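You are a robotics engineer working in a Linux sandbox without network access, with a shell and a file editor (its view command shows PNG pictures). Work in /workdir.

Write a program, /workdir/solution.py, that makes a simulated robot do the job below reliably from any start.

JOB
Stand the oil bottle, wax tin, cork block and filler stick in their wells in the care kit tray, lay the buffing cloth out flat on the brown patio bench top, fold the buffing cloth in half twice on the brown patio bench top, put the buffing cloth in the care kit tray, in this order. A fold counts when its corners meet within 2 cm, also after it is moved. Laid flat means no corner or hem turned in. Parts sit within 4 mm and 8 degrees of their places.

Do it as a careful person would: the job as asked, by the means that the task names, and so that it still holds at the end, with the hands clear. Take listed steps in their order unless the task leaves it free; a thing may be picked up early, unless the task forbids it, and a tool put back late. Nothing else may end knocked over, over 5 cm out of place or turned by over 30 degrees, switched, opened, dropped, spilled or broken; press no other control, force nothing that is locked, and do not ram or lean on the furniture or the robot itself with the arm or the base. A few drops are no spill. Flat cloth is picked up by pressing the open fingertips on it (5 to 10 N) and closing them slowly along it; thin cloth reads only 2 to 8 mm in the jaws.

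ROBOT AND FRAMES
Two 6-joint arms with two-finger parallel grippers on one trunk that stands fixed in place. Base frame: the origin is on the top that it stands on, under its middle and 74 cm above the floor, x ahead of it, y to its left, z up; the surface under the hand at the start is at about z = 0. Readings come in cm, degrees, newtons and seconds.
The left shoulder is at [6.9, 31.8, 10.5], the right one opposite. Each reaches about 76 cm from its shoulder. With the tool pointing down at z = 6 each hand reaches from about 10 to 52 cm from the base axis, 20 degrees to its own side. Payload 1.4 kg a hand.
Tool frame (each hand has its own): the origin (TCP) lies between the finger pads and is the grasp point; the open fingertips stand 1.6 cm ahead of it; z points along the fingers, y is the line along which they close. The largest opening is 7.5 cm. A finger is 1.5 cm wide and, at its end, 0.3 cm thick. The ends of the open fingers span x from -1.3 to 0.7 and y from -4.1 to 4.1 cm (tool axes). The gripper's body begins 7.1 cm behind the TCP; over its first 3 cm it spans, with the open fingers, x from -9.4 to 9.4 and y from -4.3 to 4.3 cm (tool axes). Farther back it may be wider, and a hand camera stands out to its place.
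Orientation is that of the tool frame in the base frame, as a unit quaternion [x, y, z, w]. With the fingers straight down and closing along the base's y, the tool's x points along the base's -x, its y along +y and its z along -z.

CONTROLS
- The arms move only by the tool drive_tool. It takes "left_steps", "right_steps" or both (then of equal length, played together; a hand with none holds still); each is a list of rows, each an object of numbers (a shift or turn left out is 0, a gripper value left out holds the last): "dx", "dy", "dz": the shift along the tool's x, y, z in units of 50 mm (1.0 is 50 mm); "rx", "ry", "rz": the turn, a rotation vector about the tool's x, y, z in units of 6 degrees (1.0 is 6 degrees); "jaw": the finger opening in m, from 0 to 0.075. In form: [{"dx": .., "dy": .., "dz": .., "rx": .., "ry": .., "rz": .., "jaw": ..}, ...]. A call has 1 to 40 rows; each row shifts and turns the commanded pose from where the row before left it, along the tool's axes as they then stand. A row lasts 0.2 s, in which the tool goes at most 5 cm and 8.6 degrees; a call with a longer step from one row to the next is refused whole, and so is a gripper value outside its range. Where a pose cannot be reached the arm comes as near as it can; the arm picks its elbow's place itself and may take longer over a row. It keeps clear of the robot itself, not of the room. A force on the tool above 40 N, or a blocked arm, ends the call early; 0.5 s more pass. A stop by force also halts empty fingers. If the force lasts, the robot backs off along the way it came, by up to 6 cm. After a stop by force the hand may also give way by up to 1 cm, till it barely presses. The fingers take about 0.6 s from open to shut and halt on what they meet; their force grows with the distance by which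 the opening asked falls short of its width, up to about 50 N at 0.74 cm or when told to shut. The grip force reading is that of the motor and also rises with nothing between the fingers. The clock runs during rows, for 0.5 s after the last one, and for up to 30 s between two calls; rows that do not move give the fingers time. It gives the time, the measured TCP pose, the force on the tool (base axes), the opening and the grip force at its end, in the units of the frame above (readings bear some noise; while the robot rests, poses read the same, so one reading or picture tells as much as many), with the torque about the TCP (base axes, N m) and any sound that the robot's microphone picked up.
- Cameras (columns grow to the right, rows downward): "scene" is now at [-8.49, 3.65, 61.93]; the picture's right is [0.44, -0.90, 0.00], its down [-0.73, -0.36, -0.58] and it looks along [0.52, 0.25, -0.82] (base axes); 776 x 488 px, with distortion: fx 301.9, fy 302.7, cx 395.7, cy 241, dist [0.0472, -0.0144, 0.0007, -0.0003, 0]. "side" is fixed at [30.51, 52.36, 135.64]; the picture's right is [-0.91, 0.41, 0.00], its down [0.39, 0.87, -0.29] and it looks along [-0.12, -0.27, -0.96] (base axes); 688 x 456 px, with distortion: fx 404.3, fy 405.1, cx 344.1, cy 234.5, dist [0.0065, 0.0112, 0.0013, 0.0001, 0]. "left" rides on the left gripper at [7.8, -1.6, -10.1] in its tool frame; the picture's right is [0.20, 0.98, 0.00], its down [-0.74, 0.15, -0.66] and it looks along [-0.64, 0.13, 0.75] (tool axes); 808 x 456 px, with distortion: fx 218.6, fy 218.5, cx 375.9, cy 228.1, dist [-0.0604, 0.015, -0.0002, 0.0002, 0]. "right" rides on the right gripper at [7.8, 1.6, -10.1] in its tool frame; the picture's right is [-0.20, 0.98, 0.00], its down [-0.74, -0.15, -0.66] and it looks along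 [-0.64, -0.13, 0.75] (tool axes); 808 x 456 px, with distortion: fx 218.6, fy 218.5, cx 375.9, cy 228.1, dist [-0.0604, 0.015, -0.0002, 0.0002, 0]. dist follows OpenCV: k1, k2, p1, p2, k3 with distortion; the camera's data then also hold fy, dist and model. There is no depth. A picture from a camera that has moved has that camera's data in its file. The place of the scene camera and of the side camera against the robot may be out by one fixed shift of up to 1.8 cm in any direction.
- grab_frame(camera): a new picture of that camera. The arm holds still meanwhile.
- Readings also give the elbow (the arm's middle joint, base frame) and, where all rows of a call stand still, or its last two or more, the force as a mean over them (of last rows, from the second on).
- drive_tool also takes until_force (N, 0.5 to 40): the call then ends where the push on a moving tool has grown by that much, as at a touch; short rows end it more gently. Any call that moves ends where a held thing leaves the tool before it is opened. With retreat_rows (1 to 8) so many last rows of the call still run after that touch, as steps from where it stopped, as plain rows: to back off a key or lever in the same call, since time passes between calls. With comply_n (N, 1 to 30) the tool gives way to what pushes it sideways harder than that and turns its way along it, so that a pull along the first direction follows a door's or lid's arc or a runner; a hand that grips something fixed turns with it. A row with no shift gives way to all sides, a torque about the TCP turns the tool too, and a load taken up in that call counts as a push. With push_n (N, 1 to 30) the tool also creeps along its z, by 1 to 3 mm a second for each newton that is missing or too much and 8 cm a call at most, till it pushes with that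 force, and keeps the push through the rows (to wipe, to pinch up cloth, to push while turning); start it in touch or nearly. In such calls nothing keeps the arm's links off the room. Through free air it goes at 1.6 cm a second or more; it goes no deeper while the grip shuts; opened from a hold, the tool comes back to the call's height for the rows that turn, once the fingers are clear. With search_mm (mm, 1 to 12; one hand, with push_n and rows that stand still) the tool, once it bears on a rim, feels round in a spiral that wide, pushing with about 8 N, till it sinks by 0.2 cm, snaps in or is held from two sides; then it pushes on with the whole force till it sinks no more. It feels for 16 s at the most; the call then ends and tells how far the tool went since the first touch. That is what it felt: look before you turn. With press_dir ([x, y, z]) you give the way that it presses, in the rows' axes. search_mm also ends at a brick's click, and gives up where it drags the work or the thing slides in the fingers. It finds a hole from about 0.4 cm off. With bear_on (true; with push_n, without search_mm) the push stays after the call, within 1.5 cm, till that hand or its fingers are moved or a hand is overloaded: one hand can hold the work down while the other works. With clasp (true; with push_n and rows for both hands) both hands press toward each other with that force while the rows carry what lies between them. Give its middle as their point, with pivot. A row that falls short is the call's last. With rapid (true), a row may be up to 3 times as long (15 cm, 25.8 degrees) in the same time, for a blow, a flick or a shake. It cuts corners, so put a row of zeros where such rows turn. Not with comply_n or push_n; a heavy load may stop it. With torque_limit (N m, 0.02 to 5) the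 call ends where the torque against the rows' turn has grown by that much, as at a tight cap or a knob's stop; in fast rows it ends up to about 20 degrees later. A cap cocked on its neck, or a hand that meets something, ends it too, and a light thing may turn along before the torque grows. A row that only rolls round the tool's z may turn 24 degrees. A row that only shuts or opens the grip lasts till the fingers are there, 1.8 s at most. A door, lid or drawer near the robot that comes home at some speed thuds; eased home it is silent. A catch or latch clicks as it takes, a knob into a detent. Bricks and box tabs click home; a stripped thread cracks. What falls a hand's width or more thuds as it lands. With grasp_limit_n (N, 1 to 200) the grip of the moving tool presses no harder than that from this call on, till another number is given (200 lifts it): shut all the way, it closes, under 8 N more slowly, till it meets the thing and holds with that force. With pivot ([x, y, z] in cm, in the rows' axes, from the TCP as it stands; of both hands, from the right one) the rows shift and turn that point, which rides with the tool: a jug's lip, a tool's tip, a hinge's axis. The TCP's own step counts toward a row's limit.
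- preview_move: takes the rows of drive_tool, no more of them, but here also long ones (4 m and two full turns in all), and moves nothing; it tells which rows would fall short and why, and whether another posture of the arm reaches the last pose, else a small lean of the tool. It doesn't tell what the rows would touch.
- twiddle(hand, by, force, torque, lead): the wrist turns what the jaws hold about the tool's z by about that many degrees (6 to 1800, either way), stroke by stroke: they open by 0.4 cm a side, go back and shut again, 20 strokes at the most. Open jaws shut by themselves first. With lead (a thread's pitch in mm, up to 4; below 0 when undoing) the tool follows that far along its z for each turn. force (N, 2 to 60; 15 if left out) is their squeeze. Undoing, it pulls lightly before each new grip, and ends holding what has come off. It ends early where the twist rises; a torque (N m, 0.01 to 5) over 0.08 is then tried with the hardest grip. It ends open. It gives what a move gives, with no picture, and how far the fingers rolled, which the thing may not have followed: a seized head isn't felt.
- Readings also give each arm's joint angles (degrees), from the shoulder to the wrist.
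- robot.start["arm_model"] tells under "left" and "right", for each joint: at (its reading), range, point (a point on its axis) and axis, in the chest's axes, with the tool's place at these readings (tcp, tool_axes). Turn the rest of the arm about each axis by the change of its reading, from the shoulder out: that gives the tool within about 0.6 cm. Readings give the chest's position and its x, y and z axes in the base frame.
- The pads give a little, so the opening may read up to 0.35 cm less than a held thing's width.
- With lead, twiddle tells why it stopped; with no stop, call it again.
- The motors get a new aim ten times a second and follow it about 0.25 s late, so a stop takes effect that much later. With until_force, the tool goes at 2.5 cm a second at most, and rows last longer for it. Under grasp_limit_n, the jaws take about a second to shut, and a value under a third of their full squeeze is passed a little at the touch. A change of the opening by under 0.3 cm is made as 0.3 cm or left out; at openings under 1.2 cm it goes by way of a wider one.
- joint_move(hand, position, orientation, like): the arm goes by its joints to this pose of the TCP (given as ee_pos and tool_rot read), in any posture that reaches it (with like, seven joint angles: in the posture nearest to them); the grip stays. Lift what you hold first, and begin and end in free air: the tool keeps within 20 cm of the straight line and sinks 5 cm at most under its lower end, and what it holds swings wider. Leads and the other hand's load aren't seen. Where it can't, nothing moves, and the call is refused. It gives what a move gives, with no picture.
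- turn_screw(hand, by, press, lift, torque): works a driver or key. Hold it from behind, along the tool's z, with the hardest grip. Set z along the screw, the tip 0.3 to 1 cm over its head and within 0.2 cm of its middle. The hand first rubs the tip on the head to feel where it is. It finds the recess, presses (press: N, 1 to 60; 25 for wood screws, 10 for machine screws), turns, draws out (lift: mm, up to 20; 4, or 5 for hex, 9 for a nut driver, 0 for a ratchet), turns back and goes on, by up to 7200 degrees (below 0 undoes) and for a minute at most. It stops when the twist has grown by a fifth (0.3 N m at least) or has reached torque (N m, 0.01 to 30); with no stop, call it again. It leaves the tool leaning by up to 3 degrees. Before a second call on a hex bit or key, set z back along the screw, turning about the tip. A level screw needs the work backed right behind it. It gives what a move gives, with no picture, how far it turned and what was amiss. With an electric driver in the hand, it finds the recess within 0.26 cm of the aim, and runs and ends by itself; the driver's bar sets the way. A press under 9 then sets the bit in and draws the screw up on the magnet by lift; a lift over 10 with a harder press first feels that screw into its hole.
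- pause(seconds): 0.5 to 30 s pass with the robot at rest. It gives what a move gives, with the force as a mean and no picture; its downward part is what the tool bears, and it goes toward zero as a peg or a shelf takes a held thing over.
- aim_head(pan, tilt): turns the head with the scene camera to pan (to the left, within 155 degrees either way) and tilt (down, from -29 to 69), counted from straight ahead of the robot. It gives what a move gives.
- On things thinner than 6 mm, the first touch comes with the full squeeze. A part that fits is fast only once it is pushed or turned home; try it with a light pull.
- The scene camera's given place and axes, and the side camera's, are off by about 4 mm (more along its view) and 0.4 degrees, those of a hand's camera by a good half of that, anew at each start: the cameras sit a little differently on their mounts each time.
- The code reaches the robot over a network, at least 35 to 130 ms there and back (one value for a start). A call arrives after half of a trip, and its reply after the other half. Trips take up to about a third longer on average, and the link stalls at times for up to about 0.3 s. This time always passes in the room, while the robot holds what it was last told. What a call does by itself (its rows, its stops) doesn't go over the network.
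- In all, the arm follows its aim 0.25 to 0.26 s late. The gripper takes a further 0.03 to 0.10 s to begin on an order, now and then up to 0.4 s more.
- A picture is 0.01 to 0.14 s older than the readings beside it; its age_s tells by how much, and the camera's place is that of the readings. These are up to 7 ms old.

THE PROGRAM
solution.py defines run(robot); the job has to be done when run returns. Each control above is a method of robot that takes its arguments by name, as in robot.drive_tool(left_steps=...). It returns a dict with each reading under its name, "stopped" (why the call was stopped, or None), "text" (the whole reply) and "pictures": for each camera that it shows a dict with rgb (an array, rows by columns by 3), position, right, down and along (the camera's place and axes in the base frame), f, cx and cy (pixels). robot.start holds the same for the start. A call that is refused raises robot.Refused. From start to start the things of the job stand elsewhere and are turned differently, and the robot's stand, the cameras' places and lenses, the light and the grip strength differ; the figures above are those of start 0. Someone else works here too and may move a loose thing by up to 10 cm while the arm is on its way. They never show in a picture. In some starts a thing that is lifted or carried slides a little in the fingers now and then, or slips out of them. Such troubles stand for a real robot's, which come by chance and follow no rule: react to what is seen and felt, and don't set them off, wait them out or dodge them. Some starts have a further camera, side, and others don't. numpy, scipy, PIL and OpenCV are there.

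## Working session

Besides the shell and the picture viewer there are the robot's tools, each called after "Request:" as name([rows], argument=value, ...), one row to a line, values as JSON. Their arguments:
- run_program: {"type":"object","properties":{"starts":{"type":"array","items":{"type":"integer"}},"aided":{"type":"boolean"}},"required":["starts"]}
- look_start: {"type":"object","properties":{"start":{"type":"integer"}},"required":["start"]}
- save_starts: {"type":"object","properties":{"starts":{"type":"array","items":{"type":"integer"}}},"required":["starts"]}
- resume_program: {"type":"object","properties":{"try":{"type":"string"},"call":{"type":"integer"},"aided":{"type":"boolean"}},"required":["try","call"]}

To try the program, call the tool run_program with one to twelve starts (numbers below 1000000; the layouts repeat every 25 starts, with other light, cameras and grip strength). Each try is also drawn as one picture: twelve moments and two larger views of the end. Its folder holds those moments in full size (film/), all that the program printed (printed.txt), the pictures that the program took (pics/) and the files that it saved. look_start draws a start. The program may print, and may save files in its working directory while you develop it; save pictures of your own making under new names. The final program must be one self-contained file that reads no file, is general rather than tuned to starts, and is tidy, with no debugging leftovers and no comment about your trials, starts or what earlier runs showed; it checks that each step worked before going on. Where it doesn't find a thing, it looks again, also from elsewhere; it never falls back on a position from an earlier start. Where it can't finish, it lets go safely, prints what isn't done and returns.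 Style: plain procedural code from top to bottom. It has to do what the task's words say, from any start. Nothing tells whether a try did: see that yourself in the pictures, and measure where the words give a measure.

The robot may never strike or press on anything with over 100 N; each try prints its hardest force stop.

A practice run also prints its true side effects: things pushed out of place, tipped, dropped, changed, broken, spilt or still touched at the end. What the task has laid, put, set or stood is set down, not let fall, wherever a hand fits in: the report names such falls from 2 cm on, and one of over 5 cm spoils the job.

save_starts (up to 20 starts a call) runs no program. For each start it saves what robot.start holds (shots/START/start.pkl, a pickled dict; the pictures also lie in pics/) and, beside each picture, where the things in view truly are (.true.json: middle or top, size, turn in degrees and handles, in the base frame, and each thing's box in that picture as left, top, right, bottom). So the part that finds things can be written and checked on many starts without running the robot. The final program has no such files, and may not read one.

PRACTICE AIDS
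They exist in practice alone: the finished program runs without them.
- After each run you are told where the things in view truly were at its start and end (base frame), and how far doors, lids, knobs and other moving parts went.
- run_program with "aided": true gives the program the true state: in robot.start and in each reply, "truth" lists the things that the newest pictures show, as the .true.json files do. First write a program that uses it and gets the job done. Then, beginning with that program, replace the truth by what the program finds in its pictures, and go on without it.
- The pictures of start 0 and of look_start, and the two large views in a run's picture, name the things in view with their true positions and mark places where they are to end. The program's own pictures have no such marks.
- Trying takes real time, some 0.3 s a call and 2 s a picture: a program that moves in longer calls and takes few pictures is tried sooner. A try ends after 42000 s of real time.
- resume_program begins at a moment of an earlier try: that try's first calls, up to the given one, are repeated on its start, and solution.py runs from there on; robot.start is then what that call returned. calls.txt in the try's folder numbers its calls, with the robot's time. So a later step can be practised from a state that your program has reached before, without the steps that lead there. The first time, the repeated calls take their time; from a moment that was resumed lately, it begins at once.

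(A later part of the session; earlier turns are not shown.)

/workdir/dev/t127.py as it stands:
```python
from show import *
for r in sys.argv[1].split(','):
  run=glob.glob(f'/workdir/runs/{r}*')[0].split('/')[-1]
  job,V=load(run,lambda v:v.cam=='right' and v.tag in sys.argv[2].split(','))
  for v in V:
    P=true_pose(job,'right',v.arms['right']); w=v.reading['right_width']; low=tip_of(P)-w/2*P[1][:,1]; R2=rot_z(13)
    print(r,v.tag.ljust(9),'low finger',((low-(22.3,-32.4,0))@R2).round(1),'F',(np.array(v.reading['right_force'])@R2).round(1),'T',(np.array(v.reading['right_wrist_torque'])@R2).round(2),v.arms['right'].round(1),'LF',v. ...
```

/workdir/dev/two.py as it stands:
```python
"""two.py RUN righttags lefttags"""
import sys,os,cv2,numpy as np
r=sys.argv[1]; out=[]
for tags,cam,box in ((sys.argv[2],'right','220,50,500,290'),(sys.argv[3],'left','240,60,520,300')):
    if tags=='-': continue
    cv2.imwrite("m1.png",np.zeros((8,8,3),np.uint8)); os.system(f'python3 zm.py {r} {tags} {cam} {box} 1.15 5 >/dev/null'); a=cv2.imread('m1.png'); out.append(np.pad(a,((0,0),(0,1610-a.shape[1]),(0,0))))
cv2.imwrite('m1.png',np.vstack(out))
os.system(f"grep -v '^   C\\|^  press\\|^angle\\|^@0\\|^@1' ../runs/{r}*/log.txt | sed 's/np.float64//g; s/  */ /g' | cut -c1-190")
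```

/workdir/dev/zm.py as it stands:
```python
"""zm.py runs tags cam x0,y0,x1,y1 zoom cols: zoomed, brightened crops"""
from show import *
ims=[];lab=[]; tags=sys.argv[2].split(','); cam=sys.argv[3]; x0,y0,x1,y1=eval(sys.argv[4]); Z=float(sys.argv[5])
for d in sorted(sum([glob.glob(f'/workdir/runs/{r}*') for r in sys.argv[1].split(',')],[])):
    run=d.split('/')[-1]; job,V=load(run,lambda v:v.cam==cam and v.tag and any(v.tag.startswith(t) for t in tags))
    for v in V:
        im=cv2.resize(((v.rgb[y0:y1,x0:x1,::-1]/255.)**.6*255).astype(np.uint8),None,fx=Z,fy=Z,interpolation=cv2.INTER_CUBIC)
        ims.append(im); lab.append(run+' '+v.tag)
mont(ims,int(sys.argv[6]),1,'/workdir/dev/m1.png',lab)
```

```bash
cd /workdir/dev; python3 t127.py 177 pressed,in,shut; python3 two.py 177 gathered,in,shut,free,lshut,top,placed,swept,opened,end gathered,lpress,lshut,placed,swept
```

```text
177 pressed   low finger [ 3.9 -2.9  1. ] F [-2.9  4.5  0.8] T [-0.12  0.05  0.  ] [-35.2  28.9  19.9  -9.1  42.   54.1] LF [0.6, -4.9, 16.1]
177 in        low finger [3.9 0.6 0.8] F [-2.4 -8.2  5.3] T [ 0.17 -0.02 -0.07] [-30.2  30.   23.3  -9.3  45.2  55.3] LF [-3.1, 4.3, 14.0]
177 shut      low finger [4.4 1.4 1.2] F [-1.   0.   0.4] T [ 0.04 -0.07 -0.02] [-28.   32.9  21.2 -11.2  43.5  55.5] LF [-2.3, 1.8, 13.0]
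VARIANT run='125_start130',call=7
aim right [ 0.89 -1.03 0. ] [ 0.22 0.05 -0.08 0.13] 65 0.2
 corner left [ 22.19 -32.81] [(-0.0), (0.37)] [0, 13, 0, 13]
pressed B [ 57.2 -25.1 0.2] rel [-0.5 0.4 0.1] [-35.4 -0.6 0.1] [-35. -0.7 -0.1] MAX 35.4 | held-tip [-3.8 0.7 -2.6] [-3.4 0.6 -2.8] z 2.9 w [6.24, 4.54] 
gathered B [ 56.5 -25.5 0.3] rel [-0.6 0.3 0.1] [-33.8 -0.3 0. ] [-33.8 -0.2 -0.2] MAX 33.8 | held-tip [-3. 0.7 -2.6] [-3. 0.8 -2.8] z 2.9 w [4.06, 4.54] 
in B [ 56.5 -25.5 0.3] rel [-0.6 0.3 0.1] [-33.8 -0.2 0.2] [-33.7 -0.2 -0.2] MAX 33.8 | held-tip [-2.8 -2.5 -2.2] [-2.7 -2.4 -2.6] z 2.7 w [4.05, 4.53] 
shut B [ 56.5 -25.5 0.3] rel [-0.6 0.3 0.1] [-33.7 -0.1 0. ] [-33.7 -0.1 -0.2] MAX 33.7 | held-tip [-3.2 -2. -0.9] [-3.2 -2. -1.1] z 1.2 w [4.05, 0.16] 
free B [ 56.5 -25.5 0.3] rel [-0.6 0.3 0.1] [-34.3 -0.3 0.5] [-34.8 -0.1 -0.2] MAX 34.8 | held-tip [-3.8 -2.3 -0.4] [-4.4 -2.1 -1.1] z 1.2 w [4.04, 0.16] 
 corner left [ 18.17 -17.37] [(-1.58), (1.11)] [13, 7, 13, 7]
lpress B [ 56.4 -25.6 0.3] rel [-0.6 0.3 0.1] [-34.3 -0.1 1.3] [-35. -0.1 -0.2] MAX 35.0 | held-tip [-4. -2.1 0.4] [-4.7 -2.1 -1.1] z 1.2 w [3.19, 0.16] 
lshut B [ 56.4 -25.6 0.3] rel [-0.6 0.3 0.1] [-34. -0.2 0.4] [-35. -0.1 -0.2] MAX 35.0 | held-tip [-3.8 -2.2 -0.6] [-4.8 -2.1 -1.2] z 1.3 w [0.0, 0.16] 
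 corner left [ 18.37 -16.81] [(0.51), (-0.31)] [13, 13, 13, 13]
lpress B [ 56.4 -25.6 0.3] rel [-0.6 0.3 0.1] [-33.9 -0.2 0.5] [-35. -0.1 -0.2] MAX 35.0 | held-tip [-3.7 -2.2 -0.5] [-4.8 -2.1 -1.2] z 1.3 w [3.67, 0.16] 
STOPPED drive_tool stopped in row 3 (left hand): the held thing left the tool; the commanded pose is now the measured one
lshut B [ 55.3 -24.4 0.2] rel [-0.7 0.2 0.1] [-33.3 -1.4 1.4] [-34.8 -1. -0.1] MAX 34.8 | held-tip [-4. -1.9 0.2] [-5.4 -1.6 -1.3] z 1.4 w [0.29, 0.16] 
top B [ 55.3 -24.4 0.2] rel [-0.7 0.2 0.1] [-19.6 -0.7 11.7] [-30.6 9.5 0.3] MAX 32.0 | held-tip [-2.7 -1.3 1.5] [-13.7 8.9 -9.9] z 10.4 w [0.29, 0.16] 
 corner left [51.93 -7.93] [(0.18), (0.86)] [13, 13, 13, 13]
 corner right [ 54.74 -25.46] [(-1.05), (0.37)] [13, 13, 13, 13]
near B [ 55.4 -24.4 0.2] rel [-0.8 0.3 0.1] [-8.5 0.4 9.7] [-21.6 12.7 0.6] MAX 25.1 | held-tip [-1.7 -0.2 2.8] [-14.8 12.1 -6.3] z 7.1 w [0.29, 0.16] 
placed B [ 55.4 -24.5 0.2] rel [-0.8 0.3 0.1] [-6.1 0.8 5.5] [-19.1 13. 2.6] MAX 23.2 | held-tip [-0.9 0.4 3.6] [-13.9 12.6 0.7] z 2.1 w [0.29, 0.16] 
swept B [ 55.4 -24.5 0.3] rel [-0.8 0.3 0.1] [-1.3 0.3 5.3] [-18.3 13.5 2.7] MAX 22.9 | held-tip [ 3.9 -0.2 3.6] [-13.1 13. 1. ] z 2.0 w [1.57, 0.16] 
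opened B [ 55.4 -24.5 0.2] rel [-0.8 0.3 0.1] [ 0.5 -0.4 1.9] [-18.3 13.5 2.8] MAX 23.4 | held-tip [ 5.8 -0.9 0.2] [-13. 13. 1.1] z 1.9 w [1.57, 1.36] 
end B [ 55.4 -24.5 0.1] rel [-0.8 0.3 0.2] [ 0.9 -0.5 0. ] [-18.3 13.5 2.9] MAX 23.9 | held-tip [ 6.7 4.6 -7.2] [-12.5 18.6 -4.3] z 7.3 w [1.57, 1.36] 
@2 fold call 85 t 790 open 0.27 cover 0.29 sides [17.6 18.7 19.3 19.3] gaps [1.1 0.6 0.9 1.1] pairs [ 0.8 1. 1.9 22.1 22.9 23.9] w [1.57, 1.36]
```

View /workdir/dev/m1.png

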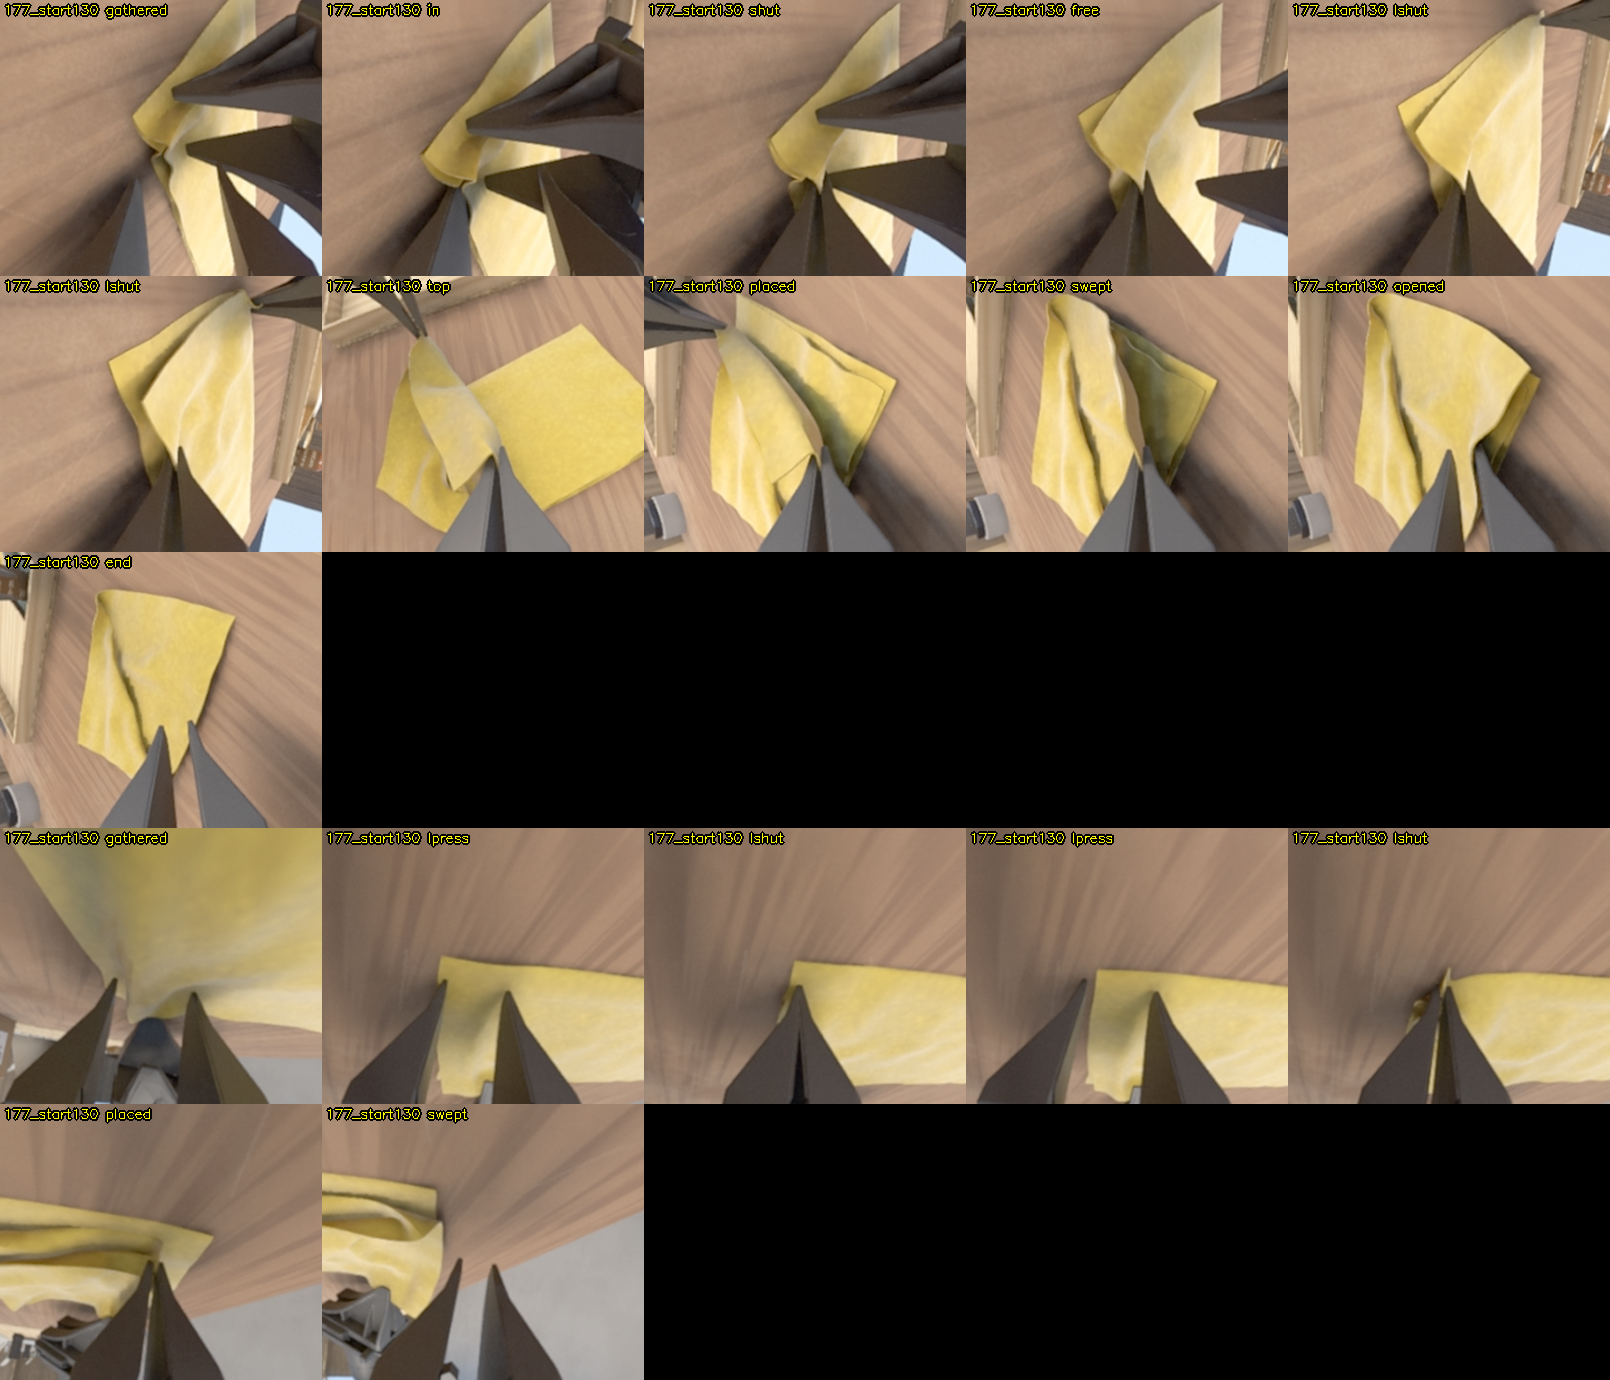

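```bash
cd /workdir/dev; python3 zm.py 166,170,172,173,175,176,177 gathered right 310,130,400,230 2.5 7; cp m1.png m2.png; python3 zm.py 166,170,172,173,175,176,177 gathered left 320,165,430,255 2.045 7; python3 -c "
import cv2,numpy as np
a=cv2.imread('m2.png');b=cv2.imread('m1.png');w=max(a.shape[1],b.shape[1]);f=lambda b:np.pad(b,((0,0),(0,w-b.shape[1]),(0,0)));cv2.imwrite('m1.png',np.vstack([f(a),f(b)]))"
```

```text
(no output)
```

View /workdir/dev/m1.png

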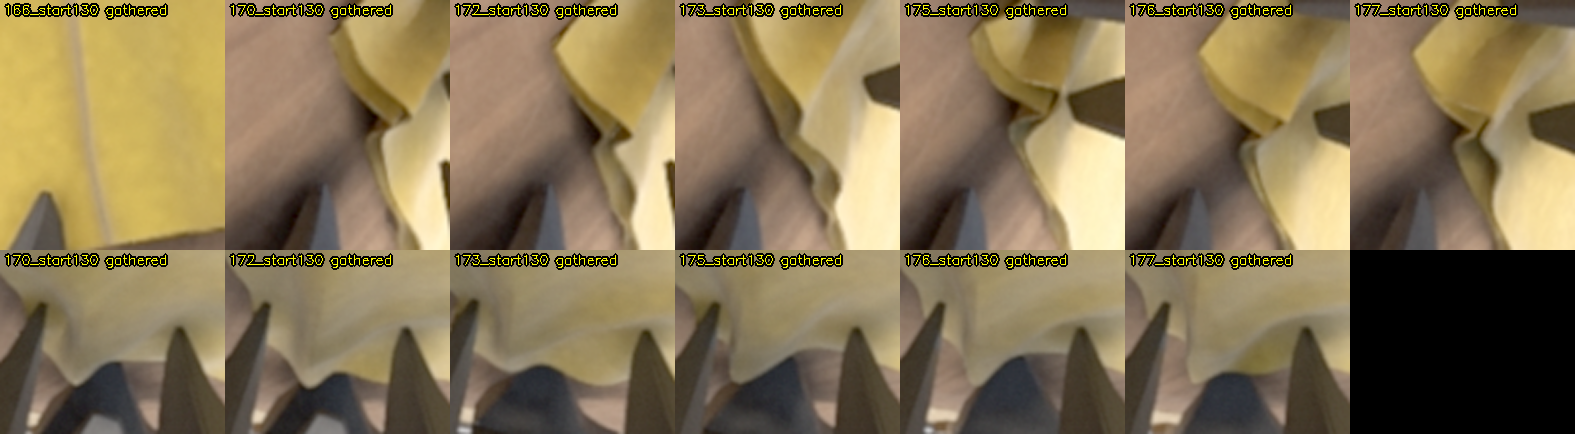

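```bash
cd /workdir/dev; wc -l src/*.py; cat x_n3.py; cat x_n2.py
```

```text
    73 src/00_head.py
   247 src/10_geometry.py
    83 src/20_hand.py
   157 src/30_tray.py
   276 src/40_motion.py
   115 src/50_looking.py
   172 src/60_part_sight.py
    91 src/62_parts.py
   223 src/64_stand.py
   147 src/70_cloth.py
   162 src/72_pinch.py
   199 src/74_flatten.py
   236 src/76_fold.py
    19 src/90_run.py
  2200 total
import sys; sys.path.insert(0,'/workdir/dev')
from dbg import *
from x_f1 import turn
from x_n2 import face,wrist_pose,find_corner,strip_frame,reporter,save
import x_s1
def grip(job,shape,g,rep):
    job.berth=-5
    angle,X,n,E=strip_frame(shape); line=angle-180; a=g('a',4.4); dip=g('dip',24); op=g('op',4.5); opA=g('opA',6.2)
    def arch_at(c): return {"left":tip_pose(at_height(c+a*X+g('d',2.8)*n,0),attitude(line,g('pA',38)))}
    hem=E['right'][0]+(a+g('e',-.5))*X
    def low(inset,z,opening,dip=dip,back=0): A=face(angle,dip,skew=g('skew',2)); return nearest_pose(job,'right',at_height(hem+inset*n-back*X,z)+opening/2*A[:,1],A,job.q['right'])
    travel(job,{'right':low(-4.,4,op),'left':above(arch_at(E['right'][0])['left'],3)},{'right':op,'left':opA}); note(job,job.robot.pause(seconds=.5))
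    core.aim_by_cloth(job,'right',shape); tag(job,'side'); arch=arch_at(find_corner(job,'left',E['right'][0],(-n,-X)))
    come_to(job,{'right':low(-2.2,g('z',.8),op)})
    press(job,arch,{'left':g('FA',10.)}); rep('pressed',HANDS)
    set_jaws(job,{'left':[opA-g('gA',2.)]},grasp_limit_n=200); rep('gathered',HANDS)
    i1,i2,H,sl,z1=g('i1',2.2),g('i2',2.2),g('zc',1.7),g('sl',0),g('z1',.8)
    follow(job,joint_paths(job,{'right':[low(i,g('z',.8),op) for i in (-.5,i1)]},.8)); rep('in')
    def free(): follow(job,{'left':[must_reach(job,'left',above(arch['left'],z)) for z in (.1,.1,.1,.1,.5,1.2,2.2,3.2,4,4)]},forces={'left':np.r_[.7,.45,.2,[0]*7]*g('FA',10.)}); rep('free')
    if sl:
        free(); follow(job,joint_paths(job,{'right':[low(i1,z1,op,back=sl)]},.6)); rep('slid')
    S=np.linspace(0,1,9)[1:]
    follow(job,{'right':[must_reach(job,'right',low(i1+(i2-i1)*s,z1+(H-z1)*s,op*(1-s),dip+(g('dip2',30)-dip)*s,sl)) for s in S]},{'right':[max(op*(1.125-s),1.3) for s in S]})
    set_jaws(job,{'right':[0]},grasp_limit_n=g('lim',200)); rep('shut')
    if not sl: free()
    c=E['left'][0]; lean=g('lean',6.)
    for opL in g('opL',3.2)+np.array([0,.5,1.]):
        def spot(c): return tip_pose(at_height(c+(opL/2-g('off',.4))*X-g('inL',1.5)*n,0),rot(at_height(-lean*n,0))@attitude(line,g('pL',16)))
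        follow(job,joint_paths(job,{'left':[nudge(spot(c),(*-3*n,3.5,0,0,0))]}),{'left':opL})
        note(job,job.robot.pause(seconds=.5)); c=find_corner(job,'left',c,(n,-X)); spots={'left':spot(c)}
        press(job,spots,{'left':g('FL',12.)}); rep('lpress',HANDS)
        set_jaws(job,{'left':[1.2]},grasp_limit_n=200); bear_down(job,spots,{'left':3.},(),(2,1,1)); set_jaws(job,{'left':[0]}); rep('lshut',HANDS)
        if width(job,'left')>.15: break
        bear_down(job,spots,{'left':0.},(.1,.1),(0,)); carry(job,{'left':[tip_of(spots['left'])+3*UP]})
def flip(job,shape,g,rep):
    angle,X,n,E=strip_frame(shape); a=g('over',4.3); first={h:tip_of(tool(job,h))[:2] for h in HANDS}
    last={'left':E['left'][1]-5*X-g('inL',1.5)*n,'right':E['right'][1]-(a+2)*X+g('i2',1.8)*n}; H=g('H',10.5); w0=job.q['right'][3:].copy()
    def move(stops,step=2,jaws=None):
        routes={h:[] for h in HANDS}
        for s,z,t in stops:
            tips={h:at_height(first[h]+s*(last[h]-first[h]),z-(h=='left')*g('lowL',.5)) for h in HANDS}
            routes['left'].append(nearest_pose(job,'left',tips['left'],attitude(angle-180,g('pL',16)+s*18),job.q['left']))
            routes['right'].append(wrist_pose(job,'right',tips['right'],w0+t*(np.array([-4,g('q4',45),-116])-w0)+(0,g('bulge',12)*4*t*(1-t),0)))
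        follow(job,joint_paths(job,routes,step),jaws)
    move([(.02,4.5,.05),(.12,.74*H,.25),(.3,.96*H,.5),(.5,H,.65)]); rep('top',('right','scene'))
    def aim():
        c=find_corner(job,'left',E['left'][1]-2*X,(X,n)); last['left']=c-g('overL',3.)*X-g('inL',1.5)*n
        last['right']=find_corner(job,'right',E['right'][1]+c-E['left'][1],(X,-n))-a*X+g('i3',1.)*n
    move([(.7,.9*H,.8),(.9,.66*H,.95)]); note(job,job.robot.pause(seconds=.5)); aim(); rep('near',HANDS)
    move([(1,g('zp',1.7),1)]); rep('placed',('right','scene','left'))
    set_jaws(job,{'left':[g('lo',1.6)]}); t=tip_of(tool(job,'left')); X3=at_height(X,0)
    carry(job,{'left':[t+4*X3-at_height(g('lin',.8)*n,0),t+5*X3+3*UP]},step=1); rep('swept',HANDS)
    carry(job,{'left':[t+at_height(3*n,8)]},step=2)
    set_jaws(job,{'right':[g('ro',1.4)]}); rep('opened'); p=tool(job,'right')
    follow(job,joint_paths(job,{'right':[wrist_pose(job,'right',tip_of(p)+at_height(-k*n,z),job.q['right'][3:]) for k,z in ((3.5,1.),(6,6))]},1.)); rep('end',HANDS)
@guarded
def run(robot,box):
    v=variant(); g=lambda k,d:getattr(v,k,d); job=resume(robot,box,v.run,v.call)
    shape=see_cloth(job); job.hook('fold',shape); shape=turn(job,shape,g('to',100),(g('cx',37.),-21.)); rep=reporter(job,strip_frame(shape)[0])
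    grip(job,shape,g,rep)
    if width(job,'right')<.1: return
    flip(job,shape,g,rep)
    shape=see_cloth(job); job.hook('fold',shape)
    if g('stow',0): x_s1.stow2(job,g,180.)
import sys; sys.path.insert(0,'/workdir/dev')
from dbg import *
from x_r1 import ease
from x_f1 import turn
import x_s1
def face(angle,dip,roll=0,skew=16):
    return rot(at_height(roll*direction(angle),0))@rot(at_height((90-dip)*direction(angle-90),0))@attitude(angle-90)@rot_y(-skew)
def wrist_pose(job,hand,tip,wrist):
    return true_pose(job,hand,np.r_[least_squares(lambda arm:tip_of(true_pose(job,hand,np.r_[arm,wrist]))-tip,job.q[hand][:3]).x,wrist])
def find_corner(job,hand,guess,outward,z=.3):
    view=look(job,hand,'corner'); yellow=cloth_hue(view); corner=np.array(guess,float); counts=[]
    for reach,(a,b) in itertools.product((2.8,1.2),(outward,outward[::-1])):
        points=np.c_[corner-np.arange(1,6.1,.4)[:,None]*b,np.full(13,z)]
        found,pixels=hem_pixels(view,yellow,points,np.tile(at_height(a,0),(13,1)),reach); counts.append(int(found.sum()))
        if found.sum()>2: corner+=a*np.median((on_plane(view,pixels,z)[:,:2]-corner)@a)
    log('  corner',hand,corner,[round((corner-guess)@a,2) for a in outward],counts); return corner
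def strip_frame(shape):
    fold,hems,angle=facing_side(shape,110); X,n=direction(angle-90),direction(angle); c=four_sides(shape).corners
    pick=lambda a,b:c[np.argmax(c@(a*X+b*n))]-.25*(a*X+b*n)
    return angle,X,n,{'left':(pick(-1,1),pick(1,1)),'right':(pick(-1,-1),pick(1,-1))}
def reporter(job,angle):
    C=corners(job); X=direction(angle-90); R2=np.c_[at_height(X,0),at_height(direction(angle),0),UP]
    o=np.argsort(-C[:,:2]@X); o=[*sorted(o[:2],key=lambda k:C[k,2]),*sorted(o[2:],key=lambda k:-C[k,2])]
    def rep(tag,cams=('right',)):
        for cam in cams: look(job,cam,tag)
        C=corners(job)[o]; t=tip_of(tool(job,'right'))
        log(tag.ljust(8),'B',C[0],'rel',*((C[1:]-C[0])@R2).round(1),'MAX %.1f'%max(norm(a-b) for a in C for b in C),'| held-tip',*((C[2:]-t)@R2).round(1),'z %.1f'%t[2],'w',[width(job,h) for h in HANDS],'' if 'buffing cloth' in job.robot.seen else 'STALE')
    return rep
def save(job):
    pickle.dump(SimpleNamespace(**{k:v for k,v in vars(job).items() if k not in('robot','reading','trace','hook')}),open(f'job_{job.robot.calls}.pkl','wb')); log('call',job.robot.calls)
def grip(job,shape,g,rep):
    angle,X,n,E=strip_frame(shape); line=angle-180; a,b=g('a',3.9),g('b',1.6); dip=g('dip',33); op=g('op',3.); opA=g('opA',6.)
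    arch={"left":tip_pose(at_height(E['right'][0]+a*X+g('d',4.)*n,0),attitude(line,g('pA',38)))}
    hem=E['right'][0]+(a+g('e',-.3))*X
    def low(inset,z,opening,dip=dip,back=0): A=face(angle,dip); return nearest_pose(job,'right',at_height(hem+inset*n-back*X,z)+opening/2*A[:,1],A,job.q['right'])
    travel(job,{'right':low(-2.5,4,op),'left':above(arch['left'],3)},{'right':op,'left':opA}); note(job,job.robot.pause(seconds=.5))
    for h in HANDS: core.aim_by_cloth(job,h,shape); tag(job,'side')
    come_to(job,{'right':low(-2.5,g('z',.35),op)})
    press(job,arch,{'left':g('FA',10.)}); rep('pressed',HANDS)
    set_jaws(job,{'left':[opA-g('gA',2.)]},grasp_limit_n=200); rep('gathered',HANDS)
    i1,i2,H=g('i1',1.4),g('i2',1.6),g('zc',1.4)
    follow(job,joint_paths(job,{'right':[low(i,g('z',.35),op) for i in (-.5,i1)]},.8),apart=-3); rep('in')
    S=np.linspace(0,1,5)[1:]
    follow(job,{'right':[must_reach(job,'right',low(i1+(i2-i1)*s,.4+(H-.4)*s,op*(1-s),dip-4*s)) for s in S]},{'right':[max(op*(1-s),1.3) for s in S]},apart=-3); rep('lifted')
    set_jaws(job,{'right':[0]},grasp_limit_n=g('lim',200)); rep('shut')
    follow(job,{'left':[must_reach(job,'left',above(arch['left'],z)) for z in (.1,.1,.1,.1,.5,1.2,2.2,3.2,4,4)]},forces={'left':np.r_[.7,.45,.2,[0]*7]*g('FA',10.)},apart=-3); rep('free')
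    spots={"left":tip_pose(at_height(E['left'][0]+b*X-g('inL',1.5)*n,0),attitude(line,g('pL',16)))}
    follow(job,joint_paths(job,{'left':[nudge(spots['left'],(*-3*n,3.5,0,0,0))]}),{'left':g('opL',4.4)},apart=-1.5)
    note(job,job.robot.pause(seconds=.5)); c=find_corner(job,'left',E['left'][0],(n,-X)); spots={"left":tip_pose(at_height(c+b*X-g('inL',1.5)*n,0),attitude(line,g('pL',16)))}
    press(job,spots,{'left':g('FL',12.)}); rep('lpress',HANDS)
    set_jaws(job,{'left':[1.2]},grasp_limit_n=200); bear_down(job,spots,{'left':3.},(),(2,1,1)); set_jaws(job,{'left':[0]}); rep('lshut',HANDS)
def flip(job,shape,g,rep):
    angle,X,n,E=strip_frame(shape); a=g('over',4.2); first={h:tip_of(tool(job,h))[:2] for h in HANDS}
    last={'left':E['left'][1]-3.6*X-g('inL',1.5)*n,'right':E['right'][1]-a*X+g('i2',1.6)*n}; H=g('H',10.5); w0=job.q['right'][3:].copy()
    def move(stops):
        routes={h:[] for h in HANDS}
        for s,z,t in stops:
            tips={h:at_height(first[h]+s*(last[h]-first[h]),z-(h=='left')*g('lowL',1.)) for h in HANDS}
            routes['left'].append(nearest_pose(job,'left',tips['left'],attitude(angle-180,g('pL',16)+s*18),job.q['left']))
            routes['right'].append(wrist_pose(job,'right',tips['right'],w0+t*(np.array([-5,g('q4',42),-114])-w0)+(0,g('bulge',12)*4*t*(1-t),0)))
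        follow(job,joint_paths(job,routes,2),apart=-1.5)
    move([(.02,4.5,.05),(.12,.74*H,.25),(.3,.96*H,.5),(.5,H,.65)]); rep('top',('right','scene'))
    def aim():
        last['right']=find_corner(job,'right',E['right'][1],(X,-n))-a*X+g('i2',1.6)*n
        last['left']=find_corner(job,'left',E['left'][1],(X,n))-g('overL',2.5)*X-g('inL',1.5)*n
    aim(); move([(.7,.9*H,.8),(.86,.66*H,.95)]); note(job,job.robot.pause(seconds=.5)); aim(); rep('near',HANDS)
    move([(1,g('zp',2.4),1)]); rep('placed',('right','scene','left'))
def release(job,shape,g,rep):
    angle,X,n,E=strip_frame(shape)
    set_jaws(job,{'right':[g('ro',1.6)]}); rep('opened'); p=tool(job,'right')
    follow(job,joint_paths(job,{'right':[wrist_pose(job,'right',tip_of(p)+at_height(-3.5*n,1.5),job.q['right'][3:])]},1.)); rep('out')
    set_jaws(job,{'left':[4.]}); rep('lopen',('left',))
    carry(job,{h:[tip_of(tool(job,h))+(0,s,5),tip_of(tool(job,h))+(-3,4*s,9)] for h,s in zip(HANDS,(1,-1))},step=2); rep('end',HANDS)
@guarded
def run(robot,box):
    v=variant(); g=lambda k,d:getattr(v,k,d); job=resume(robot,box,v.run,v.call)
    shape=see_cloth(job); job.hook('fold',shape); shape=turn(job,shape,g('to',100),(37.,-21.)); rep=reporter(job,strip_frame(shape)[0])
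    grip(job,shape,g,rep)
    if min(width(job,h) for h in HANDS)<.1: return
    flip(job,shape,g,rep); release(job,shape,g,rep)
    shape=see_cloth(job); job.hook('fold',shape)
    if g('stow',0): x_s1.stow2(job,g,180.)
```

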